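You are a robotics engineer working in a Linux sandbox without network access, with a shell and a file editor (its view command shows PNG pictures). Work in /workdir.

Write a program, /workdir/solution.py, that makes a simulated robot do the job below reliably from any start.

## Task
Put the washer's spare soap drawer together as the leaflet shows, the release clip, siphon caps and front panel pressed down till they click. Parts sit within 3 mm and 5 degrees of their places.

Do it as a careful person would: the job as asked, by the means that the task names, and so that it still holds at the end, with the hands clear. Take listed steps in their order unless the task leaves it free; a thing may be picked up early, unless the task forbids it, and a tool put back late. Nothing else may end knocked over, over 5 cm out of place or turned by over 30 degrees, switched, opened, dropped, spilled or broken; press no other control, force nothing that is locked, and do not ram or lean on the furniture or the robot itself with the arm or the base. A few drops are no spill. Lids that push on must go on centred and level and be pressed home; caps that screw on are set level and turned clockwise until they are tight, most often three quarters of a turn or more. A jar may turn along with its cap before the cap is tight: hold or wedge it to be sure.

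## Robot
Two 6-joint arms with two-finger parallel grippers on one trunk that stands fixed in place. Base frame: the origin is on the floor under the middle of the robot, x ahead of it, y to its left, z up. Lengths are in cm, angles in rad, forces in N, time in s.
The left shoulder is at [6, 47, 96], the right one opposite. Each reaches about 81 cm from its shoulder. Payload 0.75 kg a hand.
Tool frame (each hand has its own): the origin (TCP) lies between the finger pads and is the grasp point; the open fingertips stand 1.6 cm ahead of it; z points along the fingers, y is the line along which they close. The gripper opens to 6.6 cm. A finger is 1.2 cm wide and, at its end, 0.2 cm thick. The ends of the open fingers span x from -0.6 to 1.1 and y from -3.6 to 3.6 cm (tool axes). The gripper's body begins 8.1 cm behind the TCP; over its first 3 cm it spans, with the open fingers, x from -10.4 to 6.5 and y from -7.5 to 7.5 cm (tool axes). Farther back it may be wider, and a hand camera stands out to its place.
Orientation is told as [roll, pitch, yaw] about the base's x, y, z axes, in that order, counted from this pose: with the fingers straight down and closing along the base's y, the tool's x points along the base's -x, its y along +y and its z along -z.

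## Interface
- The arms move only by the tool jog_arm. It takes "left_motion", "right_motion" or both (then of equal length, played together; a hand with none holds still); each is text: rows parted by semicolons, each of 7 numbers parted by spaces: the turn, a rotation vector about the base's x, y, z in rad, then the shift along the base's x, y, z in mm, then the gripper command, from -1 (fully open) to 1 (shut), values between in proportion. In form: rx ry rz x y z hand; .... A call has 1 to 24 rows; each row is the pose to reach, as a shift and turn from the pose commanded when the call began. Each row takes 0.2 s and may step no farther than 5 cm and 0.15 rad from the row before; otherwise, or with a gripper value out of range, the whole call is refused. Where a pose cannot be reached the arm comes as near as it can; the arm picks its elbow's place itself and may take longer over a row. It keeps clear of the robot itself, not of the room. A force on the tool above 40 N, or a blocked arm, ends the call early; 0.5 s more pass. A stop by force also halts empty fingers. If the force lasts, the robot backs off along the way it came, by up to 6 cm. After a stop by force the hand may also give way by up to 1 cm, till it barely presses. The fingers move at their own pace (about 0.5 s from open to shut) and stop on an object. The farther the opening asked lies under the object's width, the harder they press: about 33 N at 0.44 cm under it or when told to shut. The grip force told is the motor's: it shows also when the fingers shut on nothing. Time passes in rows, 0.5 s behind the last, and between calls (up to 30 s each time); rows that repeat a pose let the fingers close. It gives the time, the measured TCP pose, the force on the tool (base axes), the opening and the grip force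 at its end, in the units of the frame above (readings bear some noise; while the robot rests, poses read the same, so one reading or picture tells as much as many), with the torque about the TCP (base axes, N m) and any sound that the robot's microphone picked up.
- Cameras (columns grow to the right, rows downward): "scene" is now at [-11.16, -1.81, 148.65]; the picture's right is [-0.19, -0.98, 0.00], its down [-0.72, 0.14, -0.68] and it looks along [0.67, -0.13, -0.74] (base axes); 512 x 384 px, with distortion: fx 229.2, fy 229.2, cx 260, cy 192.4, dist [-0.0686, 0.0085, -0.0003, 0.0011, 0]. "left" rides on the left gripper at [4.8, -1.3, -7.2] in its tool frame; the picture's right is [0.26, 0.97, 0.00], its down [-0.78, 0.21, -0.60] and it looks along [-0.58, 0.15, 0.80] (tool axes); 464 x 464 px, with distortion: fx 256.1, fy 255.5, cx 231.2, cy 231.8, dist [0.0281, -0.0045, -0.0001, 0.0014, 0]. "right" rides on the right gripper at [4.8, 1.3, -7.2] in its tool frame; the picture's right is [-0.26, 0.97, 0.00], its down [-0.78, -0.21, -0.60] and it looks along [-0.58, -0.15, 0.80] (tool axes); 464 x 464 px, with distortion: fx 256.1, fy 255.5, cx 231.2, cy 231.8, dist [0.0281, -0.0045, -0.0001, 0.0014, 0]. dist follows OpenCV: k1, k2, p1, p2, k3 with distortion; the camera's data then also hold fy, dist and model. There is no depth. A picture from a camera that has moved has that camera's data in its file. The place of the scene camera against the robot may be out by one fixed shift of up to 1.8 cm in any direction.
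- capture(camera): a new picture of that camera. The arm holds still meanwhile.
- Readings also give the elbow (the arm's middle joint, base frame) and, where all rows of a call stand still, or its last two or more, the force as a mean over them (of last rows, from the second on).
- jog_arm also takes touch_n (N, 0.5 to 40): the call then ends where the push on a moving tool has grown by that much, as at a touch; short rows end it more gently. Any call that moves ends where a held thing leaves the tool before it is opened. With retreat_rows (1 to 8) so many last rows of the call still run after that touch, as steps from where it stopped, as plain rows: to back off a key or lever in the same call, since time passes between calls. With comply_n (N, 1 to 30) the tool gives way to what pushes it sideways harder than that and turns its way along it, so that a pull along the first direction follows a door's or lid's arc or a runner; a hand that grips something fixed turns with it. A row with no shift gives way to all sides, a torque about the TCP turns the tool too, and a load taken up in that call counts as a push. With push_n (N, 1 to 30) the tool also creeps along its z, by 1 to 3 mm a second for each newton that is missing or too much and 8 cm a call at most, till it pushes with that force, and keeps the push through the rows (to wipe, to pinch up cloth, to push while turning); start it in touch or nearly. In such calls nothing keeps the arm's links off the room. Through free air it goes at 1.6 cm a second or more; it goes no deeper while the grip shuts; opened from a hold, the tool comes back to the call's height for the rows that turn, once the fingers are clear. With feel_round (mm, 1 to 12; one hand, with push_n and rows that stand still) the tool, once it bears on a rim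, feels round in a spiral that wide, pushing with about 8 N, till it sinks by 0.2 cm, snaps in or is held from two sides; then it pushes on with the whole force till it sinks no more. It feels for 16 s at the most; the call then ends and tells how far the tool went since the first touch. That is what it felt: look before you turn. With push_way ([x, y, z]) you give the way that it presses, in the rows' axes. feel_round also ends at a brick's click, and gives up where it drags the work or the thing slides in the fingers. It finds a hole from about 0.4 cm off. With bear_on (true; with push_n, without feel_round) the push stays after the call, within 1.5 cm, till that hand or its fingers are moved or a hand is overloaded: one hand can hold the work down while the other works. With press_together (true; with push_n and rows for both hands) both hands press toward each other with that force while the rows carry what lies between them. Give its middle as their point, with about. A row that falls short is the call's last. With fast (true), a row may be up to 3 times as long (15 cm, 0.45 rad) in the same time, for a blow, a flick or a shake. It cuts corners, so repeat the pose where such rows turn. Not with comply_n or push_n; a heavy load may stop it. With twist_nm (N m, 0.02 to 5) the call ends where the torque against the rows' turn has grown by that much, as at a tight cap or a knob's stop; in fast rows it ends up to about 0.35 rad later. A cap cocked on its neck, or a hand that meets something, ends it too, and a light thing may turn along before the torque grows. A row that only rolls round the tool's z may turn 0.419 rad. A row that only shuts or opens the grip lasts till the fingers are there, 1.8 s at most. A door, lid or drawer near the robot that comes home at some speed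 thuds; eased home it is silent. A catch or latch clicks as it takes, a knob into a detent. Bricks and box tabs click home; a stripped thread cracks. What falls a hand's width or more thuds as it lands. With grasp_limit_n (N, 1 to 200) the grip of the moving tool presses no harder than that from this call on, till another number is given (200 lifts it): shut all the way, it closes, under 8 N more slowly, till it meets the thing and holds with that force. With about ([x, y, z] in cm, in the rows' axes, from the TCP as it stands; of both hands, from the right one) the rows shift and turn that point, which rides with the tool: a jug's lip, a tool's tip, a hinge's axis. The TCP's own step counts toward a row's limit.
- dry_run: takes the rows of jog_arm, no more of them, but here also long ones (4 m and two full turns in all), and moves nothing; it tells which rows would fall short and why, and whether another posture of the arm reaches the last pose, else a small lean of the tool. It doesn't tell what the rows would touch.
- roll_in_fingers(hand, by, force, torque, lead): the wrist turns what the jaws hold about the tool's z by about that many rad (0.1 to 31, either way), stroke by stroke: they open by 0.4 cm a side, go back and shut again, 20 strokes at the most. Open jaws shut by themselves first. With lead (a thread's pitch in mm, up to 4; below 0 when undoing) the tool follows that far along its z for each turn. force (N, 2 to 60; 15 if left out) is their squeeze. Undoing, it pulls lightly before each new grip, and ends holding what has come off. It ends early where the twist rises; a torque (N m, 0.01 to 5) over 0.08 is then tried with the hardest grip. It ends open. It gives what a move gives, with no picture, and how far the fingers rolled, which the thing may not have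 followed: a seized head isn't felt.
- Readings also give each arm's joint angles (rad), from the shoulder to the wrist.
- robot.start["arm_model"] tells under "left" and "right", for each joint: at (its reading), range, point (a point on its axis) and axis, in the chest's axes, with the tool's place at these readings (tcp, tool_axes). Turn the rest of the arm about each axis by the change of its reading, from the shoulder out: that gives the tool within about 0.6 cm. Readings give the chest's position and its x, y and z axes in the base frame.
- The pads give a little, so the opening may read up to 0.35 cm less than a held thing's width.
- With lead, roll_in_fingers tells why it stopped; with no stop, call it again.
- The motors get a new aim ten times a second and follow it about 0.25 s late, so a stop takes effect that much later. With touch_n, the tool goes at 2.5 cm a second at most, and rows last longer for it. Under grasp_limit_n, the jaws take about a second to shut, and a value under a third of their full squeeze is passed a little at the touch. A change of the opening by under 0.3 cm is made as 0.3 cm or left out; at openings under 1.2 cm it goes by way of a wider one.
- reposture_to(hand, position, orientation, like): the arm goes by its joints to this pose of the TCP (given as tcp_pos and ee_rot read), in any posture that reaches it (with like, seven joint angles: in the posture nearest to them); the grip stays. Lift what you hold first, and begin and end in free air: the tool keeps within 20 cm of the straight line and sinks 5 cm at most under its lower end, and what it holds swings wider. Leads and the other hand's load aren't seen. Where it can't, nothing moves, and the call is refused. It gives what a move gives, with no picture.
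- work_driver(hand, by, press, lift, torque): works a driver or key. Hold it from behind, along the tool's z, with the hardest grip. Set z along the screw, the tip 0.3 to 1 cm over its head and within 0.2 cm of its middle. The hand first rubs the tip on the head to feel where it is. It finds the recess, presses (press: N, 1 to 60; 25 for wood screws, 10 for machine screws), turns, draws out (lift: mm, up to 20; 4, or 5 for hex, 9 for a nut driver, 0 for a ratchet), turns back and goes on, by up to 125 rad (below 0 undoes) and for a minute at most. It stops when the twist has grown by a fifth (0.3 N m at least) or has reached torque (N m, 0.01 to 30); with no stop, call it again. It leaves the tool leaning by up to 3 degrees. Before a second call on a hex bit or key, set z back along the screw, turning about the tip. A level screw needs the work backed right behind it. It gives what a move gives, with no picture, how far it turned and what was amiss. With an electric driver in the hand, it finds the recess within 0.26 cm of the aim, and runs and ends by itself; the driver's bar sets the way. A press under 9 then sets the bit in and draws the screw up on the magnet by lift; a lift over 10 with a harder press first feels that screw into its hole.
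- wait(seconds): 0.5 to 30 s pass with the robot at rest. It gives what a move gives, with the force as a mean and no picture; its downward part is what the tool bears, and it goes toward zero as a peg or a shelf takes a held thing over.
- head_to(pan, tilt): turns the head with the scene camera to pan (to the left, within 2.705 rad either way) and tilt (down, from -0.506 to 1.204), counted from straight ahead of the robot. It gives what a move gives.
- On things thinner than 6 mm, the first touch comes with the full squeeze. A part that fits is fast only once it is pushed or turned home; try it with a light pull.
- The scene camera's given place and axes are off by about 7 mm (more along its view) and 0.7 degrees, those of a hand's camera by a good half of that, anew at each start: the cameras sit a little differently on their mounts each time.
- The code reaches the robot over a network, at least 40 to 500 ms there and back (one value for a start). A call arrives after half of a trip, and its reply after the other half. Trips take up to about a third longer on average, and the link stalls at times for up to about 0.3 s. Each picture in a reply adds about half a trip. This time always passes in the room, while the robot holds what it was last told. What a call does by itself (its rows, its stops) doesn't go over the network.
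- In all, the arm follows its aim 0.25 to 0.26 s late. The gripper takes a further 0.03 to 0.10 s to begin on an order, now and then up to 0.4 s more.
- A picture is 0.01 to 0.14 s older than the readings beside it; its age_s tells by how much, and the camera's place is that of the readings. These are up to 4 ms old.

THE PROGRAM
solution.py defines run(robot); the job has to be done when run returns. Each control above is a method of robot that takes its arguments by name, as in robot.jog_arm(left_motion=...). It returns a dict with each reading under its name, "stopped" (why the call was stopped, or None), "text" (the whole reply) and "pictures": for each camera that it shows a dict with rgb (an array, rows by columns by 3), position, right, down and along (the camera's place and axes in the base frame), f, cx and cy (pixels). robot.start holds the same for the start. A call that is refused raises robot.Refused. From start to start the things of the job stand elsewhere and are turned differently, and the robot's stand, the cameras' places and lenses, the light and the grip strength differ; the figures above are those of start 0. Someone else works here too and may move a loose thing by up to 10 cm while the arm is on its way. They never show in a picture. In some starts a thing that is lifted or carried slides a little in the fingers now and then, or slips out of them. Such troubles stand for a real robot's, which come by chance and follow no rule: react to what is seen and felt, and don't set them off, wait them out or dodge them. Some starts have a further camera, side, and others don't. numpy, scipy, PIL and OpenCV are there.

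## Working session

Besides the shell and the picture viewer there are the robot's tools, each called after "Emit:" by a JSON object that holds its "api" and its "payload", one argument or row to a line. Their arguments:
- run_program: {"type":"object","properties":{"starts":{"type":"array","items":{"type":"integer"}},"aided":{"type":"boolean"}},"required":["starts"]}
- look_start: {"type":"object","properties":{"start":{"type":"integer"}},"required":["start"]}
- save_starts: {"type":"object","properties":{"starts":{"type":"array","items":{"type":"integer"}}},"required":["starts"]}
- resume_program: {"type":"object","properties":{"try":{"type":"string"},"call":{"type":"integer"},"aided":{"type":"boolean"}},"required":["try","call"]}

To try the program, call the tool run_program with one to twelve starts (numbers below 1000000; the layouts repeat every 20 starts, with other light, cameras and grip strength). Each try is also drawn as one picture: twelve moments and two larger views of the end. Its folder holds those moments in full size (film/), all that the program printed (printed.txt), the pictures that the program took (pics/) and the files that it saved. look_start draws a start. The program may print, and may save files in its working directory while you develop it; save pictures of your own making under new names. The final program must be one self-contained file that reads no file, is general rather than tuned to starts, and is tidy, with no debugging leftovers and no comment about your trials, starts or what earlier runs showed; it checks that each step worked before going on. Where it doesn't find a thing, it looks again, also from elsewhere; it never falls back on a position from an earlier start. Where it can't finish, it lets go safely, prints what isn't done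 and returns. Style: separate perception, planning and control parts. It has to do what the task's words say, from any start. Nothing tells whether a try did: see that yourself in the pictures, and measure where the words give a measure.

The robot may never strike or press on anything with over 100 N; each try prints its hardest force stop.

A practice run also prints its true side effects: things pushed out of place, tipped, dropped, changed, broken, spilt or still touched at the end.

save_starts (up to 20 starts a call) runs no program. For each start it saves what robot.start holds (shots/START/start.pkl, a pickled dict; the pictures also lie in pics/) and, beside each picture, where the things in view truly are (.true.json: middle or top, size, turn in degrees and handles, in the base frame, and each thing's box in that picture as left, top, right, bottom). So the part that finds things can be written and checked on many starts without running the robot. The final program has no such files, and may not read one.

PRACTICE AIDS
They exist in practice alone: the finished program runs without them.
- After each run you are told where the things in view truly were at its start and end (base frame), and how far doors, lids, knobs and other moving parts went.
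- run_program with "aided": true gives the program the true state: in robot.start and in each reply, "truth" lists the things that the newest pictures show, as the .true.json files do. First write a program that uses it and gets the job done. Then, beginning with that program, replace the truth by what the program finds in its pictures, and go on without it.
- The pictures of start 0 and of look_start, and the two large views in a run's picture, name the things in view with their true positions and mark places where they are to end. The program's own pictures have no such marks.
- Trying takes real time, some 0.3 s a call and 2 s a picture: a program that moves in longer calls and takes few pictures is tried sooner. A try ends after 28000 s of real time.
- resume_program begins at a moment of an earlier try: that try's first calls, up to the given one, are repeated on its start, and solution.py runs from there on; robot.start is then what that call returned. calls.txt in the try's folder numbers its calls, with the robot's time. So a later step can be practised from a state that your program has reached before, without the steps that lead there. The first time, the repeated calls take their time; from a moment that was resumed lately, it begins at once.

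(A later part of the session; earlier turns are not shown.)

```bash
cd /workdir && cat src/g_find.py src/h_eyes.py
```

```text
# ======================================================================================
# Perception: searching for the body
# ======================================================================================

AREA = np.array([(16.0, 72.0), (-46.0, 56.0)])      # the part of the table that is searched


def area_grid(cell, height):
    x, y = np.meshgrid(*(np.arange(low, high, cell) + cell / 2 for low, high in AREA), indexing="ij")
    return np.dstack([x, y, np.full_like(x, height)])


def from_above(view, image, grid, mode=cv2.INTER_LINEAR):
    """An image of the view laid out on a grid of points, and which of them the view shows."""
    near = carry(inverse(view.pose), grid.reshape(-1, 3))
    pixels = view.pixels(near)
    shown = view.shows(pixels) & (near[:, 2] > 1)
    return view.sample(image, pixels.reshape(*grid.shape[:2], 2), mode), shown.reshape(grid.shape[:2])


def edge_directions(view, height, cell):
    """The edges in a level plane, as vectors at twice the angle of their normals."""
    fine = area_grid(cell / 4, height)
    picture, shown = from_above(view, np.log(cv2.GaussianBlur(view.rgb.mean(axis=2), (0, 0), 0.7) + 12), fine)
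    slope = (cv2.Scharr(picture, -1, 0, 1) + 1j * cv2.Scharr(picture, -1, 1, 0)) / 32
    field = slope ** 2 / (np.abs(slope) ** 2 + 0.04 ** 2) * shown
    field = cv2.GaussianBlur(np.dstack([field.real, field.imag]).astype(np.float32), (0, 0), 2.5)
    return field[2::4, 2::4]


def peaks(scores, apart, count):
    """Indices of the highest scores that lie more than `apart` cells from each other."""
    scores, found = scores.copy(), []
    for _ in range(count):
        found.append(np.unravel_index(np.argmax(scores), scores.shape))
        scores[tuple(slice(max(0, at - apart), at + apart + 1) for at in found[-1])] = -np.inf
    return found


def body_guesses(view, table, count=5):
    """Poses at which the tops of the body's walls would lie on edges of the picture."""
    cell, half, yaws = 0.4, 36, np.radians(range(0, 360, 4))
    points, tangents = BODY.shape.points, BODY.shape.tangents
    scores = 0
    for height in (3.58, 4.8):
        field = edge_directions(view, table + height, cell)
        tops = np.abs(points[:, 2] - height) < 0.03
        layers = []
        for yaw in yaws:
            cells = np.round(carry(turn(Z * yaw), points[tops])[:, :2] / cell).astype(int) + half
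            angles = 2 * (heading(tangents[tops].T) + yaw + QUARTER)
            pattern = np.zeros((2 * half + 1, 2 * half + 1, 2), np.float32)
            np.add.at(pattern, tuple(cells.T), np.c_[np.cos(angles), np.sin(angles)])
            layers.append(sum(cv2.filter2D(field[..., k], -1, pattern[..., k], borderType=cv2.BORDER_CONSTANT) for k in (0, 1)))
        scores = scores + np.array(layers)
    grid = area_grid(cell, table)
    return [turn(Z * yaws[yaw], grid[row, column]) for yaw, row, column in peaks(scores, 3, count)]


def fit_body(view, guesses, riders, others):
    """The best fit of the body, free in all six ways, from any of the guesses."""
    def fit_from(pose, reaches):
        return fit_shape([view], BODY.shape, pose, [0.06] * 3 + [1.5] * 3, None, others, reaches, riders)

    best = max((fit_from(guess, (12, 8, 4, 2)) for guess in guesses), key=lambda fit: fit.count * fit.share)
    return fit_from(best.pose, (4, 2, 2))


# ======================================================================================
# Perception: searching for the parts, by colour first and then by edges
# ======================================================================================

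COLOURS = ("table", "pale", "orange", "red", "blue", "green", "yellow")
HUES = unit(np.array([(0.5, -0.55), (0.85, 0), (-0.4, 0.55), (-0.6, -0.6), (0.15, -0.9)]))
PALE = np.array([-0.04, 0.02])
VOXEL, LAYERS, BORDER = 0.4, 22, 30
SURE = 0.45


def chroma(view):
    """Each pixel's red and blue against its green, whatever the brightness."""
    logs = np.log(cv2.GaussianBlur(view.rgb, (0, 0), 1) + 6)
    return logs[..., ::2] - logs[..., 1:2]


def outline_mask(view, shape, pose, grow=0):
    near = carry(inverse(view.pose) @ pose, shape.points[::2])
    mask = np.zeros((view.height, view.width), np.uint8)
    if (near[:, 2] > 1).any():
        cv2.fillConvexPoly(mask, cv2.convexHull(np.round(view.pixels(near[near[:, 2] > 1])).astype(np.int32)), 1)
    return cv2.dilate(mask, np.ones((2 * grow + 1,) * 2, np.uint8)) > 0


def measure_palette(views, body):
    """How one camera shows the white of the body, and the bare table round it."""
    white, table = [], []
    surround = Shape([(-16, 16, -16, 16, -0.1, 0)], step=2)
    for view in views:
        on_body, colours = outline_mask(view, BODY.shape, body), chroma(view)
        white.append(colours[on_body & ~view.blocked])
        table.append(colours[outline_mask(view, surround, body) & ~on_body & ~view.blocked])
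    return [np.median(np.concatenate(pile), axis=0) for pile in (white, table)]


def classify(view, palette):
    """The number in COLOURS of each pixel; past the last where glare leaves no colour."""
    white, table = palette
    colours = chroma(view) - white
    level = cv2.GaussianBlur(view.rgb.mean(axis=2), (0, 0), 1)
    towards = table - white - PALE
    unfaded = colours / np.interp(level, (130, 235), (1, 0.3))[..., None]
    bare = (unfaded - PALE) @ towards > towards @ towards / 2
    labels = np.where(np.linalg.norm(colours, axis=2) > 0.38, 2 + np.argmax(colours @ HUES.T, axis=2), ~bare)
    return np.where((level > 238) & ~bare, len(COLOURS), labels).astype(np.uint8)


def colour_volume(views, table, known):
    """For each colour and each voxel above the table, the share of the views in which it has
    that colour. What the known things account for is left out."""
    floor = area_grid(VOXEL, table)
    grid = np.concatenate([floor + layer * VOXEL * Z for layer in range(LAYERS)])
    votes = np.zeros((len(COLOURS) + 1, *grid.shape[:2]), np.float32)
    for view in views:
        labels = view.labels.copy()
        for thing in known:
            own = (view.labels == COLOURS.index(thing.kind.colour)) | (view.labels < 2)
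            labels[outline_mask(view, thing.kind.shape, thing.pose, 1) & own] = len(COLOURS)
        labels, shown = from_above(view, labels, grid, cv2.INTER_NEAREST)
        votes += (labels == np.arange(len(votes))[:, None, None]) & shown
    return (votes[:-1] / (votes[:-1].sum(axis=0) + 0.4)).reshape(len(COLOURS), LAYERS, *floor.shape[:2])


class Ground:
    """The table's top, the foot of the leaflet behind the kit, and the clutter: coloured things
    other than the known ones, which are taken to be no taller than the body."""

    def __init__(self, volume, table, known):
        self.grid, self.tallest = area_grid(VOXEL, table), table + BODY.shape.span[2, 1]
        covered = np.min([footprint_distance(thing.kind.shape, thing.pose, self.grid[..., :2]) for thing in known], axis=0) < 1.2
        bare = ndimage.binary_opening(volume[0, 0] > 0.3, np.ones((4, 4))) | covered
        farthest = np.max(np.where(bare, self.grid[..., 0], 0), axis=0)
        self.leaflet = np.percentile(farthest[np.abs(self.grid[0, :, 1] - known[0].middle[1]) < 15], 20)
        top = np.zeros(bare.shape, np.uint8)
        cv2.fillConvexPoly(top, cv2.convexHull(cv2.findNonZero(bare.astype(np.uint8))), 1)
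        self.top = (top > 0) & (self.grid[..., 0] < self.leaflet)
        patches, _ = ndimage.label(ndimage.binary_opening(self.top & ~bare, np.ones((4, 4))))
        vivid = ndimage.binary_opening(volume[2:, 0].sum(axis=0) > 0.5, np.ones((3, 3)))
        self._set_clutter(ndimage.binary_dilation(np.isin(patches, patches[vivid & (patches > 0)])))
        self.to_edge = VOXEL * ndimage.distance_transform_edt(np.pad(self.top, 1))[1:-1, 1:-1]

    def _set_clutter(self, clutter):
        self.clutter = clutter
        self.to_clutter = VOXEL * ndimage.distance_transform_edt(np.pad(~clutter, 1))[1:-1, 1:-1]

    def explain(self, shape, pose):
        """Strikes out the clutter that turns out to be a part of the kit."""
        under = footprint_distance(shape, pose, self.grid[..., :2]) < 1.2
        patches, _ = ndimage.label(self.clutter)
        small = [patch for patch in np.unique(patches[under]) if np.mean(under[patches == patch]) > 0.3]
        self._set_clutter(self.clutter & ~under & ~np.isin(patches, small))

    def _cells(self, points):
        cells = np.round((points[..., :2] - self.grid[0, 0, :2]) / VOXEL).astype(int)
        return tuple(np.moveaxis(np.clip(cells, 0, np.array(self.top.shape) - 1), -1, 0))

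    def clearance(self, points):
        return np.hypot(self.to_clutter[self._cells(points)], np.maximum(points[:, 2] - self.tallest, 0)).min()

    def room(self, points):
        cells = self._cells(points)
        return np.minimum(self.to_clutter[cells], self.to_edge[cells])


def colour_guesses(kind, volume, ground, count):
    """Resting poses at which the part is filled with its colour and has others round it."""
    shape, (rows, columns) = kind.shape, ground.top.shape
    own = volume[COLOURS.index(kind.colour)]
    own, others = (np.pad(part, ((0, 0), (BORDER, BORDER), (BORDER, BORDER))) for part in (own, volume.sum(axis=0) - own))
    inside = np.clip(shape.points, shape.span[:, 0] + 0.25, shape.span[:, 1] - 0.25)
    around = box_skin(shape.span + (-0.8, 0.8), 1.0)

    def mean_at(shares, points):
        cells = np.round(points[points[:, 2] > 0] / VOXEL).astype(int) + (BORDER, BORDER, 0)
        cells = cells[np.linspace(0, len(cells) - 1, 70).astype(int)]
        return sum(shares[min(z, LAYERS - 1), x:x + rows, y:y + columns] for x, y, z in cells) / len(cells)

    found = []
    for rest in kind.rests:
        yaws = np.radians(range(0, 360, 5 if np.ptp(shape.span) > 15 else 12))
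        poses = [turn(Z * yaw) @ rest for yaw in (yaws[:1] if kind.stands_round(rest) else yaws)]
        scores = np.array([mean_at(own, carry(pose, inside)) * mean_at(others, carry(pose, around)) for pose in poses])
        scores *= ground.top & ~(ground.clutter & (kind.colour == "pale"))
        found += [(scores[at], shifted(poses[at[0]], ground.grid[at[1:]])) for at in peaks(scores, 4, count)]
    return sorted(found, key=lambda guess: -guess[0])[:count]


def evidence(fit):
    """Edge points that were found, less a fine for those that were not; upright is likelier."""
    return fit.count * (1 - 0.25 / max(fit.share, 0.01) + 0.15 * fit.pose[2, 2])


def fit_on_table(views, kind, pose, others, reaches=(6, 3, 2)):
    about = frame(carry(pose, kind.shape.middle))
    return fit_shape(views, kind.shape, pose, [0.003, 0.003, 0.15, 0.5, 0.5, 0.03], about, others, reaches)


def colour_match(view, kind, pose, others):
    """From 0 to 1: how well a part's outline is filled with its colour, and has others round it."""
    free = ~np.any([view.blocked] + [outline_mask(view, *other, 2) for other in others], axis=0)
    inside, wider = (outline_mask(view, kind.shape, pose, grow) for grow in (0, 7))
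    own = view.labels == COLOURS.index(kind.colour)
    filled, spilt = ((own[zone & free].sum() + 20 * guess) / ((zone & free).sum() + 20)
                     for zone, guess in ((inside, 0.5), (wider & ~inside, 0)))
    return filled * (1 - spilt)


def merit(views, kind, fit, others):
    """How sure a fit is, by edges and by colour; above SURE it is believed."""
    return fit.share + 0.3 * np.mean([colour_match(view, kind, fit.pose, others) for view in views])


def best_views(views, kind, pose, others, count):
    """The views that show most of a part."""
    def shown(view):
        points = seen_edges(view, kind.shape, pose, others)[0]
        return len(points) / np.linalg.norm(view.pose[:3, 3] - pose[:3, 3])
    return sorted(views, key=shown)[-count:]


def fit_look_alikes(views, kind, pose, others, margin=0.0):
    """The best fit among the poses in which the part takes up about the same room. Another
    than the given one has to be better by the margin."""
    first = fit_on_table(views, kind, pose, others)
    fits = [fit_on_table(views, kind, alike, others, (3, 2)) for alike in kind.look_alikes(first.pose)]
    return max([first] + fits, key=lambda fit: evidence(fit) + margin * first.count * (fit is first))


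def find_part(kind, views, volume, ground, others):
    """The best fit of a part anywhere on the table, or None."""
    guesses = colour_guesses(kind, volume, ground, 14)
    tries = [(score, fit_on_table(best_views(views, kind, pose, others, 4), kind, pose, others))
             for score, pose in guesses if score > max(0.15, 0.5 * guesses[0][0])]
    if not tries:
        return None
    pose = max(tries, key=lambda entry: entry[0] + 2 * entry[1].share)[1].pose
    views = best_views(views, kind, pose, others, 6)
    fit = fit_look_alikes(views, kind, pose, others)
    TRACE("  found", kind.colour, round(fit.share, 2), round(merit(views[-3:], kind, fit, others), 2), carry(fit.pose, kind.shape.middle))
    return fit if merit(views[-3:], kind, fit, others) > SURE + 0.03 else None


# ======================================================================================
# Perception: what stands where, kept up to date from the hands' cameras
# ======================================================================================

class Thing:
    """A part of the kit: its pose (None while it is not found), where it was last seen,
    the views that show it at that pose, and its seat once it is in it."""

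    def __init__(self, name, kind):
        self.name, self.kind = name, kind
        self.pose = self.last_seen = self.seat = None
        self.views, self.clicked = [], False

    @property
    def middle(self):
        return carry(self.pose, self.kind.shape.middle)

    def lose(self):
        if self.pose is not None:
            self.last_seen = self.middle
        self.pose, self.seat, self.views, self.clicked = None, None, [], False


class Eyes:
    def __init__(self, link, arms, world):
        self.link, self.arms, self.world = link, arms, world
        start = link.robot.start
        self.offsets = {side: start["pictures"][side]["position"] - (read_pose(side, start) @ GIVEN_MOUNT[side])[:3, 3]
                        for side in SIDES}
        self.palettes, self.sightings, self.body_moves = {}, [], 0

    def look(self, arm):
        view = View(self.link.call("capture", camera=arm.side)["pictures"][arm.side])
        view.side, view.opening = arm.side, arm.opening
        view.angles = joint_angles(arm.side, shifted(view.pose, -self.offsets[arm.side]) @ inverse(GIVEN_MOUNT[arm.side]))
        self.update(view)
        return view

    def update(self, view):
        """Brings a view in line with what is known of its camera."""
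        model = self.arms[view.side].model
        view.pose, view.tool = model.camera(view.angles), model.tool(view.angles)
        view.blocked = finger_mask(view, model.mount, view.opening)
        if view.side in self.palettes:
            view.labels = classify(view, self.palettes[view.side])

    def level(self, pose):
        return turn(Z * heading(pose[:3, 0]), (*pose[:2, 3], self.world.table))

    def sight_body(self, view):
        world, known = self.world, self.world.body.pose
        guesses = body_guesses(view, world.table) + ([] if known is None else [known])
        return fit_body(view, guesses, world.riders, world.solids(world.drawer))

    def note_body(self, view):
        """Seeks the empty body anywhere in a view, and notes the sighting for the calibration."""
        body, fit = self.world.body, self.sight_body(view)
        if fit.share > 0.6 and fit.count > 250:
            self.body_moves += body.pose is not None and gap(body.pose, fit.pose)[0] > 4
            self.sightings.append((view.side, view.angles, inverse(view.pose) @ fit.pose, self.body_moves))
            body.pose = self.level(fit.pose)

    def find_body(self, view):
        """Seeks the body, with what sits in it, anywhere in a view."""
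        before, fit = self.world.body.pose, self.sight_body(view)
        if fit.count > 150:
            self.world.move(self.world.body, self.level(fit.pose))
            if not self.track_body(view, 250):
                self.world.move(self.world.body, before)

    def calibrate(self, views):
        """Learns the cameras' mounts, the arms' errors, the table's height and the colours."""
        for arm in self.arms.values():
            mount = find_mount([view for view in views if view.side == arm.side][:5], GIVEN_MOUNT[arm.side])
            arm.model = ArmModel(arm.side, mount)
        models, self.world.table, places = calibrate(self.models, self.sightings, self.world.table)
        self.world.body.pose, self.world.body_in_doubt = places[self.body_moves], False
        for side, arm in self.arms.items():
            arm.model = models[side]
            own = [view for view in views if view.side == side]
            for view in own:
                self.update(view)
            self.palettes[side] = measure_palette(own, self.world.body.pose)
            for view in own:
                self.update(view)

    @property
    def models(self):
        return {side: arm.model for side, arm in self.arms.items()}

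    def find_parts(self, views, remap=False):
        """Seeks the missing parts: the coloured ones first, as the pale ones are harder to tell."""
        world, volume = self.world, None
        missing = [part for part in world.parts if part.pose is None]
        for part in sorted(missing, key=lambda part: (part.kind.colour == "pale", part.kind is CAP)):
            known = [thing for thing in world.things if thing.pose is not None]
            if volume is None or part.kind.colour == "pale":
                volume = colour_volume(views, world.table, known)
                if remap:
                    world.ground = Ground(volume, world.table, known)
            fit = find_part(part.kind, views, volume, world.ground, world.solids())
            if fit:
                part.pose, part.views = fit.pose, best_views(views, part.kind, fit.pose, world.solids(), 4)
                world.ground.explain(part.kind.shape, part.pose)

    def refit(self, part, view, pose):
        """The merit and the fit of a part that should stand on the table about at a pose."""
        others = self.world.solids([part])
        fits = [fit_on_table([view], part.kind, pose, others, reaches) for reaches in ((4, 2, 2), (14, 8, 4, 2))]
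        return max(((merit([view], part.kind, fit, others), fit) for fit in fits), key=lambda entry: entry[0])

    def confirm(self, part, view):
        """Whether a close view shows a loose part about where it was; refines its pose."""
        sureness, fit = self.refit(part, view, part.pose)
        TRACE("  confirm", round(fit.share, 2), round(sureness, 2), fit.shown, carry(fit.pose - part.pose, part.kind.shape.middle))
        if sureness < SURE or part.kind.gap(fit.pose, part.pose)[0] > 1.2:
            return False
        earlier = part.views[-3:] if part.kind.gap(fit.pose, part.pose)[0] < 0.3 else []
        if earlier:
            fit = fit_look_alikes(earlier + [view], part.kind, fit.pose, self.world.solids([part]), 0.05)
        part.pose, part.views = fit.pose, earlier + [view]
        return True

    def track_body(self, view, least=80):
        """Refines the body's pose from a view, or casts doubt on it; a view with fewer than
        `least` of its edge points in sight changes nothing. Returns whether the pose is trusted."""
        world, leeway = self.world, np.array([0.004, 0.004, 0.04, 0.5, 0.5, 0.08])
        fits = [fit_shape([view], BODY.shape, self.level(world.body.pose), leeway, None, world.solids(world.drawer),
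                          reaches, world.riders) for reaches in ((4, 2, 2), (14, 8, 4, 2, 2))]
        fit = max(fits, key=lambda fit: fit.count)
        before = world.body.pose
        if fit.shown >= least:
            world.body_in_doubt = fit.weakest_share() < (0.3 if gap(fit.pose, world.body.pose)[0] < 0.25 else 0.4)
            if not world.body_in_doubt:
                world.move(world.body, fit.pose)
                own = fit_shape([view], BODY.shape, fit.pose, [0.002, 0.002, 0.001, 0.02, 0.02, 0.02], None, world.solids([world.body]), (2, 2))
                world.move(world.body, own.pose)
        TRACE("  body", round(fit.weakest_share(), 2), fit.shown, (fit.pose - before)[:3, 3], (world.body.pose - fit.pose)[:3, 3])
        view.body = world.body.pose
        return not world.body_in_doubt

    def review(self, view, spare=None):
        """Gives up the poses of things that a view ought to show well, and does not."""
        world = self.world
        for thing in [world.body] + world.loose:
            shown = len(seen_edges(view, thing.kind.shape, thing.pose, world.solids([thing]))[0])
            if thing is spare or shown < 0.25 * len(thing.kind.shape.points) or np.linalg.norm(thing.middle - view.pose[:3, 3]) > 26:
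                continue
            if thing is world.body:
                self.track_body(view)
            elif self.refit(thing, view, thing.pose)[0] < 0.7 * SURE:
                TRACE("review lost", thing.name)
                thing.lose()

    def track_held(self, part, view, held):
        """The pose in the tool's frame of a part that was last held at `held`, or None.
        It may have slid down between the pads, and swung on them."""
        others, pinch = self.world.solids([part]), view.tool @ frame(PINCH)
        down = unit(view.tool[2, :3] * (-1, 0, -1))

        def fit_from(pose, leeway, reaches):
            return fit_shape([view], part.kind.shape, pose, leeway, pinch, others, reaches)

        moves = [turn(swing * Y, way * down + aside * np.cross(down, Y)) for way in np.arange(-0.25, 1.4, 0.25)
                 for aside in (-0.35, 0, 0.35) for swing in (-0.15, 0, 0.15)]
        loose = [0.02, 0.05, 0.02, 0.15, 0.04, 0.15]
        slid = max((fit_from(pinch @ move @ frame(-PINCH) @ held, loose, (6, 3, 2)) for move in moves), key=lambda fit: fit.support)
        fit = stayed = fit_from(view.tool @ held, [0.02, 0.02, 0.02, 0.05, 0.04, 0.05], (3, 2, 2))
        if slid.support > 1.15 * stayed.support:
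            fit = fit_from(slid.pose, loose, (2, 2))
        TRACE("  held" if fit is stayed else "  SLID", round(fit.share, 2), round(stayed.support), round(slid.support), carry(fit.pose - view.tool @ held, carry(inverse(held), PINCH)), turn_of(inverse(view.tool @ held) @ fit.pose) * 57.3)
        return inverse(view.tool) @ fit.pose if fit.share > 0.25 else None

    def seating(self, part, views):
        """A part's pose in the frame of its seat, or None if it is not seen there."""
        home, body = self.world.home(part.seat), self.world.body.pose
        for view in views:
            view.pose, view.body = body @ inverse(view.body) @ view.pose, body
        leeway = [0.03, 0.03, 0.03, 0.12, 0.12, 0.2]
        fits = [fit_shape(views, part.kind.shape, shifted(home, lift * Z), leeway, others=self.world.solids([part]),
                          reaches=(4, 3, 2)) for lift in np.arange(0, part.seat.guided + 0.3, 0.3)]
        fit = max(fits, key=evidence)
        TRACE("  fits", np.array([((fit.pose - home)[2, 3], fit.share, fit.count) for fit in (fits[0], fit)]).ravel())
        if evidence(fits[0]) > 0.9 * evidence(fit):
            fit = fits[0]
        return inverse(home) @ fit.pose if fit.share > 0.28 else None
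```

```bash
cd /workdir && sed -n 1,300p src/i_plan.py
```

```text
# ======================================================================================
# Planning: what stands where, and the room that a hand needs
# ======================================================================================

PINCH = np.array([0.28, 0, 1.25])      # the point of the tool that is brought onto a pinch
TIP = np.array([0.28, 0, 1.75])        # the end of the shut fingers
PALM = np.concatenate([box_skin(box, 1.5) for box in (
    (-4.5, 4.0, -7.5, 7.5, -15, -8.1), (3.0, 6.5, -3.5, 3.5, -11, -6.8), (-10.4, -4.5, -3.2, 3.2, -14, -8.1),
    (-3, 3, -3, 3, -23, -15))])
TRUNK_FRONT, TRUNK_TOP = 18.0, 84.0


@functools.lru_cache(maxsize=None)
def hand_points(opening):
    """Points on the outside of a hand, in the tool frame."""
    points = [PALM]
    for z in (1.75, 1.5, 1.25, 1.0, 0.7, 0.4, 0, -0.5, -1, -1.6, -2.3, -3, -3.8, -4.6, -5.5, -6.4, -7.3):
        x0, x1, y0, y1 = (np.interp(-z, -FINGER_SECTIONS[:, 0], column) for column in FINGER_SECTIONS[:, 1:].T)
        points.append([(x, side * (y + opening / 2), z)
                       for x in np.linspace(x0, x1, 4) for y in (y0, y1) for side in BOTH])
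    return np.concatenate(points)


HAND_CORNERS = hand_points(2.0)[ConvexHull(hand_points(2.0)).vertices]


def clearance_among(solids, points, most):
    for shape, pose in solids:
        most = min(most, shape.clearance(carry(inverse(pose), points), max(most, 0)))
    return most


class World:
    def __init__(self):
        self.table = 74.0
        self.body = Thing("drawer body", BODY)
        self.parts = [Thing("siphon cap" if seat.kind is CAP else seat.name, seat.kind) for seat in SEATS]
        self.things = [self.body] + self.parts
        self.ground = None
        self.body_in_doubt = True

    @property
    def loose(self):
        return [part for part in self.parts if part.pose is not None and not part.seat]

    @property
    def drawer(self):
        """The body and the parts that are in it."""
        return [self.body] + [part for part in self.parts if part.seat]

    @property
    def riders(self):
        return [(part.kind.shape.thinned(0.3), inverse(self.body.pose) @ part.pose) for part in self.drawer[1:]]

    def occupant(self, seat):
        return next((part for part in self.parts if part.seat is seat), None)

    def home(self, seat):
        return self.body.pose @ seat.pose

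    def solids(self, without=()):
        return [(thing.kind.shape, thing.pose) for thing in self.things
                if thing.pose is not None and thing not in without]

    def without(self, things):
        other = copy.copy(self)
        other.things = [thing for thing in self.things if thing not in things]
        return other

    def move(self, thing, pose):
        """Takes a new pose of a thing; with the body goes all that sits in it."""
        move = pose @ inverse(thing.pose)
        for moved in self.drawer if thing is self.body else [thing]:
            moved.pose = move @ moved.pose

    def doubt(self, thing):
        """Marks a thing as one that has to be found anew."""
        if thing is self.body:
            self.body_in_doubt = True
        else:
            thing.lose()

    def clearance(self, points, without=(), most=2.5):
        """How near points come to the things, to what else stands about, to the trunk and to
        the leaning leaflet. Until the table is mapped, all that is near it counts as taken."""
        x, _, z = points.T
        leaflet = self.ground.leaflet if self.ground else 64
        least = min(most, np.min(0.9 * (leaflet - x) + 0.33 * (z - self.table)),
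                    np.min(np.maximum(x - TRUNK_FRONT, z - TRUNK_TOP)))
        if not self.ground:
            return min(least, self.headroom(points) - 9)
        points = points[z < self.table + 15]
        if not len(points):
            return least
        return clearance_among(self.solids(without), points, min(least, self.ground.clearance(points)))

    def clearance_without(self, thing):
        return lambda points, most: self.clearance(points, [thing], most)

    def headroom(self, points):
        return points[:, 2].min() - self.table

    def lift_needed(self, points, without, least):
        """How far points must rise, from `least` on, to be clear of everything."""
        return next((lift for lift in np.arange(least, 9, 0.5) if self.clearance(points + lift * Z, without) > 1.4), 9)

    def room(self, points, without=()):
        """How much bare table there is round each point (x, y)."""
        distances = [footprint_distance(*solid, points) for solid in self.solids(without)]
        return np.min(distances + [self.ground.room(points)], axis=0)


def excess(value):
    return np.maximum(value, 0)


def strain(angles):
    """How awkward postures are; infinite where they come too near a joint's end."""
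    _, shoulder, elbow, forearm, pitch, roll = np.moveaxis(angles, -1, 0)
    possible = ((-1.0 < shoulder) & (shoulder < 1.19) & (0.45 < elbow) & (elbow < 2.6) & (np.abs(forearm) < 2.5)
                & (0.25 < pitch) & (pitch < 2.05) & (np.abs(roll) < 2.9))
    cost = (4 * excess(0.95 - elbow) ** 2 + 20 * excess(shoulder - 1.0) ** 2 + 300 * excess(shoulder - 1.12) ** 2
            + 0.15 * forearm ** 2 + 4 * excess(0.6 - pitch) ** 2 + excess(np.abs(roll) - 2.4) ** 2)
    return np.where(possible, cost, np.inf)


def tilt(poses):
    """How far the fingers lean from straight down."""
    return np.arccos(np.clip(-poses[..., 2, 2], -1, 1))


def arched_path(world, model, start, goal, points, without=()):
    """Joint angles from start to goal, lifted at the shoulder so that the points that ride
    on the tool pass over everything. None if they cannot."""
    swing = np.abs(goal - start) @ (25, 25, 20, 10, 11, 7)
    line = np.linspace(start, goal, int(swing) + 3)
    up = np.array([0, -1, 0, 0, 0, 0])

    def lift_needed(angles):
        for lift in np.arange(0, 0.6, 0.025):
            there = carry(model.tool(angles + lift * up), points)
            if world.headroom(there) > 1.2 and world.clearance(there, without, 1.9) > 1.8:
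                return lift
        return np.inf

    lifts = np.array([lift_needed(angles) for angles in line])
    if np.isinf(lifts).any():
        return None
    lifts = np.minimum(np.maximum.accumulate(lifts), np.maximum.accumulate(lifts[::-1])[::-1])
    places = np.arange(len(lifts))
    lifts = np.max(lifts - 0.015 * excess(np.abs(places[:, None] - places) - 2), axis=1)
    return np.concatenate([[start], line + lifts[:, None] * up, [goal]])


# ======================================================================================
# Planning: where to look from
# ======================================================================================

def viewpoints(model, target, distance, elevations, sight):
    """Postures, with their strain, in which the hand's camera has the target along `sight`."""
    turns = np.arange(0, 2 * np.pi, np.pi / 8)
    eulers = [(azimuth, QUARTER + elevation, roll) for azimuth in turns for elevation in elevations for roll in turns]
    cameras = np.tile(np.eye(4), (len(eulers), 1, 1))
    cameras[:, :3, :3] = Rotation.from_euler("ZYZ", eulers).as_matrix()
    cameras[:, :3, 3] = target - distance * cameras[:, :3, :3] @ unit(sight)
    tools = cameras @ inverse(model.mount)
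    angles = model.angles(tools)
    cost = strain(angles) + excess(tilt(tools) - 0.9) * 3
    return angles[np.isfinite(cost)], cost[np.isfinite(cost)]


def choose_viewpoint(world, model, points, target, distance, near, unlike, sight, elevations=(0.9, 1.15, 1.4), without=()):
    """A posture that is free for the points that ride on the tool, has a clear sight of the
    target, is not far from the posture `near`, and looks otherwise than the camera poses
    `unlike`. None if there is none."""
    angles, cost = viewpoints(model, target, distance, elevations, sight)
    cameras = np.array([model.camera(posture) for posture in angles]).reshape(-1, 4, 4)
    cost = cost + 0.25 * np.abs(angles - near) @ (1, 1, 1, 1, 1, 0.7)
    for other in unlike:
        cost += 2 * np.exp(-np.sum((cameras[:, :3, 2] - other[:3, 2]) ** 2, axis=1) / 0.25)
        cost += 2 * np.exp(-np.sum((cameras[:, :3, :3] - other[:3, :3]) ** 2, axis=(1, 2)) / 1.5)
    for index in np.argsort(cost):
        hand = carry(model.tool(angles[index]), points)
        line = np.linspace(target, cameras[index, :3, 3], 30)[3:]
        if world.headroom(hand) > 2 and world.clearance(hand) > 2 and (
                world.ground is None or world.clearance(line, without) > 0.8):
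            return angles[index]
    return None


def least_seen(world, views, near=None):
    """The spot of the table that the views have shown least, of those not far from `near`."""
    ground = world.ground
    spots = ground.grid[::4, ::4]
    wanted = (ground.room(spots) > 1).astype(float)
    reach = 28 if near is None else 8
    near = world.body.middle if near is None else near
    wanted *= np.exp(-0.5 * (np.linalg.norm((spots - near)[..., :2], axis=2) / reach) ** 2)
    for view in views:
        shown = from_above(view, view.labels, spots + 2 * Z, cv2.INTER_NEAREST)[1]
        wanted *= 1 - 0.5 * shown * (np.linalg.norm(spots - view.pose[:3, 3], axis=2) < 34)
    return spots[peaks(cv2.GaussianBlur(wanted, (0, 0), 2), 0, 1)[0]] + 2 * Z


# ======================================================================================
# Planning: grasps, and chains of them by way of the table
# ======================================================================================

HOVER = 3.5          # how far above a grasp the hand stops to look
REGRASP = 2.0        # the cost of setting a part down and taking it anew


class Grasp:
    """The tool's pose in a part's frame, with the opening for letting go."""

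    def __init__(self, pose, width, cost=0.0):
        self.pose, self.width, self.cost = pose, width, cost
        self.loose = round(max(width + 0.7, 1.3), 2)


@functools.lru_cache(maxsize=None)
def grasps_of(kind):
    grasps = []
    for point, axis, width, cost in kind.pinches:
        for side, angle in itertools.product(BOTH[:1] if len(kind.twins) > 1 else BOTH, np.radians(range(0, 360, 10))):
            along = turn(axis * angle)[:3, :3] @ (X if axis[2] else -Z)
            axes = np.array([np.cross(side * axis, along), side * axis, along]).T
            grasp = Grasp(frame(point - axes @ PINCH, axes), width, cost)
            if kind.shape.clearance(carry(grasp.pose, hand_points(grasp.loose)), 1) > 0.08:
                grasps.append(grasp)
    return grasps


class Hold:
    """One hand holding a part that stands at a pose: how wide it may open there, and how far
    above that pose it must let go."""

    def __init__(self, side, grasp, pose, twin):
        self.side, self.grasp, self.pose, self.twin = side, grasp, pose, twin
        self.tool = pose @ twin @ grasp.pose
        self.opening, self.drop = grasp.loose, 0.0

    @property
    def hand(self):
        return carry(self.tool, hand_points(self.opening))


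def in_reach(model, tools, lift):
    """Whether the arm can take these poses, and those that far above them."""
    return np.isfinite(strain(model.angles(tools)) + strain(model.angles(shifted(tools, lift * Z))))


def room_on_table(world, thing, hold):
    """Completes a hold on a part that stands free; returns the cost of what is in its way."""
    best = np.inf
    for play in (2.4, 1.5, 1.0):
        opening = round(min(WIDEST, max(1.3, hold.grasp.width + play)), 2)
        hand = carry(hold.tool, hand_points(opening))
        own = min(thing.kind.shape.clearance(carry(inverse(hold.pose @ hold.twin), hand + lift * Z), 1) for lift in (0, 0.7, 1.5))
        free = min(world.clearance(hand + lift * Z, [thing], 1.5) for lift in (0, 1.5))
        if free > 0.3 and own > 0.07 and world.headroom(hand) > 0.2 and world.headroom(hand[:len(PALM)]) > 0.8:
            cost = (1.5 - free) ** 2 + 0.4 * (2.4 - play) ** 2
            if cost < best:
                best, hold.opening = cost, opening
        if best < 0.3:
            break
    return best


def room_at_seat(clearance, table, hold, seat, margin=0.15):
    """Completes a hold on a part in its seat; returns the cost of letting go early."""
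    hand = carry(hold.tool, hand_points(hold.grasp.loose))
    for hold.drop in np.arange(0, max(0.1, min(seat.guided - 1.5, 2.0)), 0.25):
        if all(clearance(hand + (hold.drop + lift) * Z, 1) > margin for lift in (0, 0.6, 1.5)):
            palm = clearance(hand[:len(PALM)] + hold.drop * Z, 1.5)
            if palm > 4 * margin and hand[:, 2].min() + hold.drop > table + 0.8:
                return 0.7 * hold.drop + (1.5 - palm) + (1.0 if hold.drop and seat.kind.clicks else 0)
    return np.inf


def seat_effort(model, seat, tools, own_costs, home):
    """How ill these poses of the tool suit an arm for putting a part in at `home`."""
    telling = home[..., :3, :3] @ seat.kind.telling
    blind = np.sum(tools[..., :3, 1] * telling, axis=-1) * model.mount[1, 3] < 0
    pressing = 0.08 * seat.kind.clicks * np.eye(6)[1]
    cost = 2.2 * tilt(tools) ** 2 + own_costs + 0.7 * blind + 1.5 * strain(model.angles(tools) + pressing)
    return np.where(np.isfinite(strain(model.angles(shifted(tools, (seat.guided + 2.5) * Z)))), cost, np.inf)


def parking_places(world, thing, rests, keep_out=None):
    """Poses on bare table at which a part may be set down, and their costs."""
    spots = np.array(list(itertools.product(np.arange(26, 62, 2.5), np.arange(-35, 40, 2.5))))
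    poses, costs = [], []
    for rest in rests:
        round_foot = thing.kind.stands_round(rest)
        for yaw in np.radians(range(0, 1 if round_foot else 360, 15)):
            laid = turn(Z * yaw) @ rest
            foot = spots[:, None] + carry(laid, box_skin(thing.kind.shape.span, 3.0))[:, :2]
```

```bash
cd /workdir && sed -n 301,600p src/i_plan.py
```

```text
            room = world.room(foot, [thing]).min(axis=1)
            if keep_out is not None:
                room = np.minimum(room, keep_out(foot).min(axis=1))
            cost = 0.08 * excess(5 - room) ** 2 + 0.012 * np.linalg.norm(spots - thing.middle[:2], axis=1)
            left = room > 1.5
            for _ in range(30 if round_foot else 10):
                if left.any():
                    best = np.flatnonzero(left)[np.argmin(cost[left])]
                    left &= np.linalg.norm(spots - spots[best], axis=1) > (3 if round_foot else 6)
                    poses.append(shifted(laid, (*spots[best], world.table)))
                    costs.append(cost[best])
    return poses, costs


class Transfer:
    """Finds the cheapest chain of holds that takes a part to a seat or, without one, to bare
    table outside keep_out. grip: the side and the grasp with which the part is held already.
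    shunned: sides and grasps that have failed. Holds are checked against the things only
    when a chain uses them."""

    def __init__(self, world, models, thing, seat=None, keep_out=None, grip=None, shunned=()):
        self.world, self.models, self.thing, self.seat = world, models, thing, seat
        kind = thing.kind
        self.grasps = [grip[1]] if grip else grasps_of(kind)
        lying = [rest for rest in kind.rests[1:] if rest[2, 2] > thing.pose[2, 2] - 0.3]
        parks, costs = parking_places(world, thing, kind.rests[:1] + lying, keep_out)
        self.poses = [thing.pose] + ([world.home(seat)] if seat else []) + parks
        self.place_cost = np.r_[np.zeros(len(self.poses) - len(parks)), costs]
        self.goals = [1] if seat else list(range(1, len(self.poses)))
        table = [self._list_holds(node, shunned) for node in range(len(self.poses))]
        self.checked = {}
        if grip:
            table[0], self.checked[0] = [(0, SIDES.index(grip[0]), 0, 0, 0)], None
        table = np.concatenate(table)
        self.node, self.side, self.twin, self.grasp = table[:, :4].T.astype(int)
        self.cost, self.carrier = table[:, 4], self.side * len(self.grasps) + self.grasp

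    def _list_holds(self, node, shunned):
        """Rows of node, side, twin, grasp and cost: the holds at one pose that an arm reaches."""
        kind, at_seat = self.thing.kind, node == 1 and self.seat is not None
        offsets = np.array([grasp.pose for grasp in self.grasps])
        tools = self.poses[node] @ kind.twins[:, None] @ offsets
        slant = np.abs(tools[..., 2, 1])
        lowest = (tools[..., 2, :3] @ HAND_CORNERS.T).min(axis=-1) + tools[..., 2, 3] - self.world.table
        twin, grasp = np.nonzero((tilt(tools) < 1.15) & (lowest > 0.15) & (slant < 0.15 + (slant.min() if node == 0 else 0)))
        tools, own = tools[twin, grasp], np.array([grasp.cost for grasp in self.grasps])[grasp]
        rows = []
        for number, side in enumerate(SIDES):
            model = self.models[side]
            if at_seat:
                cost = seat_effort(model, self.seat, tools, own, self.poses[node])
            else:
                cost = np.where(in_reach(model, tools, HOVER), strain(model.angles(tools)), np.inf) + 0.8 * tilt(tools) ** 2 + 0.4 * own
            if node == 0:
                cost += [1.5 * shunned.count((side, self.grasps[index])) for index in grasp]
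            rows.append(np.c_[0 * twin + node, 0 * twin + number, twin, grasp, cost][np.isfinite(cost)])
        return np.concatenate(rows)

    def _check(self, entry):
        world, node = self.world, self.node[entry]
        hold = Hold(SIDES[self.side[entry]], self.grasps[self.grasp[entry]], self.poses[node], self.thing.kind.twins[self.twin[entry]])
        if node == 1 and self.seat:
            self.cost[entry] += room_at_seat(world.clearance_without(self.thing), world.table, hold, self.seat)
        else:
            self.cost[entry] += room_on_table(world, self.thing, hold)
        self.checked[entry] = hold

    def _cheapest(self):
        """The entries of the cheapest chain as far as is known, and its cost."""
        to_go = np.full(len(self.poses), np.inf)
        to_go[self.goals] = self.place_cost[self.goals]
        layers = []
        for _ in range(4):
            placing = self.cost + to_go[self.node]
            carrying = np.full(2 * len(self.grasps), np.inf)
            np.minimum.at(carrying, self.carrier, placing)
            taking = self.cost + carrying[self.carrier]
            layers.append((placing, taking))
            to_go = np.full(len(self.poses), np.inf)
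            np.minimum.at(to_go, self.node, taking + REGRASP + self.place_cost[self.node])
            to_go[:2] = np.inf
        totals = [np.min(taking[self.node == 0], initial=np.inf) for _, taking in layers]
        chain, node = [], 0
        for placing, taking in layers[np.argmin(totals)::-1] if np.isfinite(min(totals)) else []:
            chain.append(np.argmin(np.where(self.node == node, taking, np.inf)))
            chain.append(np.argmin(np.where(self.carrier == self.carrier[chain[-1]], placing, np.inf)))
            node = self.node[chain[-1]]
        return chain, min(totals)

    def plan(self):
        """The holds, by turns for taking and for placing, and their whole cost."""
        for _ in range(1500):
            chain, cost = self._cheapest()
            unchecked = [entry for entry in chain if entry not in self.checked]
            if not unchecked:
                return [self.checked[entry] for entry in chain], cost
            for entry in unchecked:
                self._check(entry)
        return [], np.inf


def room_wanted(world, models, part):
    """For a part that is hemmed in: where the hand would be if what hinders it were away."""
    neighbours = [other for other in world.loose if other is not part]
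    for away in (neighbours, neighbours + world.drawer):
        holds, _ = Transfer(world.without(away), models, part).plan()
        if holds:
            return holds[0].hand
    drag = plan_drag(world.without(neighbours), models, part)
    return drag.hold.hand if drag else None


def choose_press(world, models, part):
    """The side and the tool's pose for pressing a part down with the shut fingers, where it
    stands highest. None if no hand gets there."""
    turns = np.arange(0, 2 * np.pi, np.pi / 8)
    eulers = [(azimuth, np.pi - lean, roll) for azimuth in turns for lean in np.arange(0, 1.1, 0.15) for roll in turns]
    axes = np.array([frame(axes=matrix) for matrix in Rotation.from_euler("ZYZ", eulers).as_matrix()]) @ frame(-TIP)
    options = []
    for rank, point in enumerate(carry(part.pose, part.kind.presses)):
        tools = shifted(axes, point)
        for side, model in models.items():
            cost = 3 * tilt(tools) ** 2 + strain(model.angles(tools)) + 0.3 * rank - 5 * point[2]
            options += [(cost[index], side, tools[index]) for index in np.flatnonzero(in_reach(model, tools, HOVER))]
    for _, side, tool in sorted(options, key=lambda option: option[0]):
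        hand = carry(tool, hand_points(0))
        if world.clearance(hand + 0.5 * Z, most=1) > 0.1 and world.clearance(hand[:len(PALM)]) > 1:
            return side, tool
    return None


# ======================================================================================
# Planning: sliding things over the table to where the hands reach them
# ======================================================================================

OUT_OF_REACH = 30.0


@functools.lru_cache(maxsize=None)
def seat_options(seat):
    """The tool's poses, in the body's frame, that leave the hand room at a seat, and their costs."""
    solids = [(BODY.shape, frame())] + [(earlier.kind.shape, earlier.pose) for earlier in SEATS[:SEATS.index(seat)]]
    holds = [Hold(None, grasp, seat.pose, twin) for twin in seat.kind.twins[::1 + len(seat.kind.twins) // 16]
             for grasp in grasps_of(seat.kind)]
    holds = [hold for hold in holds if tilt(hold.tool) < 1.15 and abs(hold.tool[2, 1]) < 0.15]
    costs = np.array([hold.grasp.cost + room_at_seat(functools.partial(clearance_among, solids), 0, hold, seat) for hold in holds])
    return np.array([hold.tool for hold in holds])[np.isfinite(costs)], costs[np.isfinite(costs)]


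def stance_cost(models, poses, seats):
    """For each pose of the body, the cost of the best holds at these seats."""
    total = 0
    for seat in seats:
        tools, costs = seat_options(seat)
        each = [seat_effort(model, seat, poses[:, None] @ tools, costs, poses[:, None]) for model in models.values()]
        total = total + np.minimum(np.min(each, axis=(0, 2)), OUT_OF_REACH)
    return total


class Slide:
    """A move of a thing over the table: its poses on the way, the things that are in its way
    and the hold on it."""

    def __init__(self, world, thing, goal):
        self.world, self.thing, self.hold = world, thing, None
        self.poses = [between(thing.pose, goal, share) for share in np.linspace(0, 1, 7)]
        self.blockers = [other for other in [world.body] + world.loose if other is not thing and self._blocks(other)]

    def distance(self, points):
        return np.min([footprint_distance(self.thing.kind.shape, pose, points) for pose in self.poses], axis=0)

    def _blocks(self, other):
        outline = carry(other.pose, other.kind.skin)[:, :2]
        return self.distance(outline).min() < min(1.8, footprint_distance(self.thing.kind.shape, self.poses[0], outline).min() - 0.1)

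    def is_possible(self):
        """Whether it keeps to bare table, and only loose parts are in its way."""
        outlines = [carry(pose, self.thing.kind.skin) for pose in self.poses]
        if self.thing is self.world.body:
            outlines.append(carry(self.poses[-1] @ SEATS[-1].pose, PANEL.skin))
        rooms = [self.world.ground.room(outline).min() for outline in outlines]
        return min(rooms) > min(1.5, rooms[0] - 0.1) and self.world.body not in self.blockers

    def choose_hold(self, models, grasps):
        """Finds the best hold for the whole way; returns its cost."""
        world, thing = self.world, self.thing
        moving = self.blockers + (world.drawer if thing is world.body else [thing])
        tools = np.array(self.poses)[:, None] @ np.array([grasp.pose for grasp in grasps])
        options = []
        for side, model in models.items():
            cost = np.where(in_reach(model, tools, HOVER), strain(model.angles(tools)), np.inf).max(axis=0) + 0.8 * tilt(tools[0]) ** 2
            options += [(cost[index] + 0.4 * grasps[index].cost, side, index) for index in np.flatnonzero(np.isfinite(cost))]
        for cost, side, index in sorted(options)[:60]:
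            self.hold = Hold(side, grasps[index], self.poses[0], frame())
            if np.isfinite(room_on_table(world, thing, self.hold)):
                hands = np.concatenate([carry(tool, hand_points(self.hold.opening)) for tool in tools[2::2, index]])
                if world.clearance(hands, moving) > 0.6:
                    return cost
        return np.inf


def plan_slide(world, models, keep_free=None):
    """The slide of the body that pays best for the seats still to be filled, or None.
    keep_free: points that it has to get clear of."""
    start, seats = world.body.pose, [seat for seat in SEATS if not world.occupant(seat)]
    best, best_cost = None, stance_cost(models, start[None], seats)[0] + (keep_free is not None) * OUT_OF_REACH / 2
    if best_cost < 3 + len(seats):
        return None
    yaws, xs, ys = np.meshgrid(np.radians(range(-72, 73, 12)), *[np.arange(-12, 13, 1.5)] * 2, indexing="ij")
    poses = np.array([turn(Z * (heading(start[:3, 0]) + yaw), (*(start[:2, 3] + (x, y)), world.table))
                      for yaw, x, y in zip(yaws.flat, xs.flat, ys.flat)])
    costs = np.reshape([stance_cost(models, some, seats) for some in np.split(poses, len(yaws))], yaws.shape)
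    near_miss = ndimage.maximum_filter(costs, footprint=[[(0, 1, 0), (1, 1, 1), (0, 1, 0)]])
    distances, angles = np.hypot(xs, ys), np.abs(yaws)
    costs += 0.15 * (near_miss - costs) + 2 + 0.15 * distances + angles + 2.0 * ((distances > 4.6) | (angles > 0.45))
    costs = costs.ravel()
    for index in np.argsort(costs):
        if costs[index] >= best_cost:
            break
        if keep_free is not None and BODY.shape.clearance(carry(inverse(poses[index]), keep_free), 2) < 1.5:
            continue
        slide = Slide(world, world.body, poses[index])
        cost = costs[index] + (REGRASP + 0.5) * len(slide.blockers)
        if cost < best_cost and slide.is_possible():
            cost += 0.5 * slide.choose_hold(models, grasps_of(BODY))
            if cost < best_cost:
                best, best_cost = slide, cost
    return best


def rough_grasps(world, part):
    """Level pinches across a part from all round, however its faces lie. They do for dragging it."""
    shape, grasps = part.kind.shape, []
    length = max(np.diag(np.ptp(shape.span, axis=1)), key=lambda axis: np.linalg.norm(part.pose[:2, :3] @ axis))
    points = [shape.middle + share * length for share in (-0.3, -0.15, 0, 0.15, 0.3)] + [pinch[0] for pinch in part.kind.pinches]
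    eulers = list(itertools.product(np.radians(range(0, 360, 12)), np.pi - np.radians((0, 25, 40, 50, 60)), (0, np.pi)))
    for axes, point in itertools.product(Rotation.from_euler("ZYZ", eulers).as_matrix(), points):
        tool = frame(carry(part.pose, point) + 0.15 * Z - axes @ PINCH, axes)
        if world.headroom(carry(tool, HAND_CORNERS)) > 0.25:
            grasp = inverse(part.pose) @ tool
            if shape.clearance(carry(grasp, hand_points(WIDEST)), 1) > 0.3:
                askew = 1 - np.abs(grasp[:3, 1]).max()
                grasps.append(Grasp(grasp, WIDEST - 2.4, 0.5 * np.linalg.norm(point - shape.middle) + 6 * askew))
    return grasps


def plan_drag(world, models, part):
    """A slide that brings a part which no proper grasp gets at towards the robot's middle, or None."""
    grasps, inwards = rough_grasps(world, part), heading((35, 0, 0) - part.middle)
    slides = [Slide(world, part, shifted(part.pose, carry(turn(Z * (inwards + bend)), length * X)))
              for length in (7, 4) for bend in (0, 0.5, -0.5, 1, -1)]
    for slide in sorted(slides, key=lambda slide: len(slide.blockers)) if grasps else []:
        if slide.is_possible() and np.isfinite(slide.choose_hold(models, grasps)):
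            return slide
    return None
```

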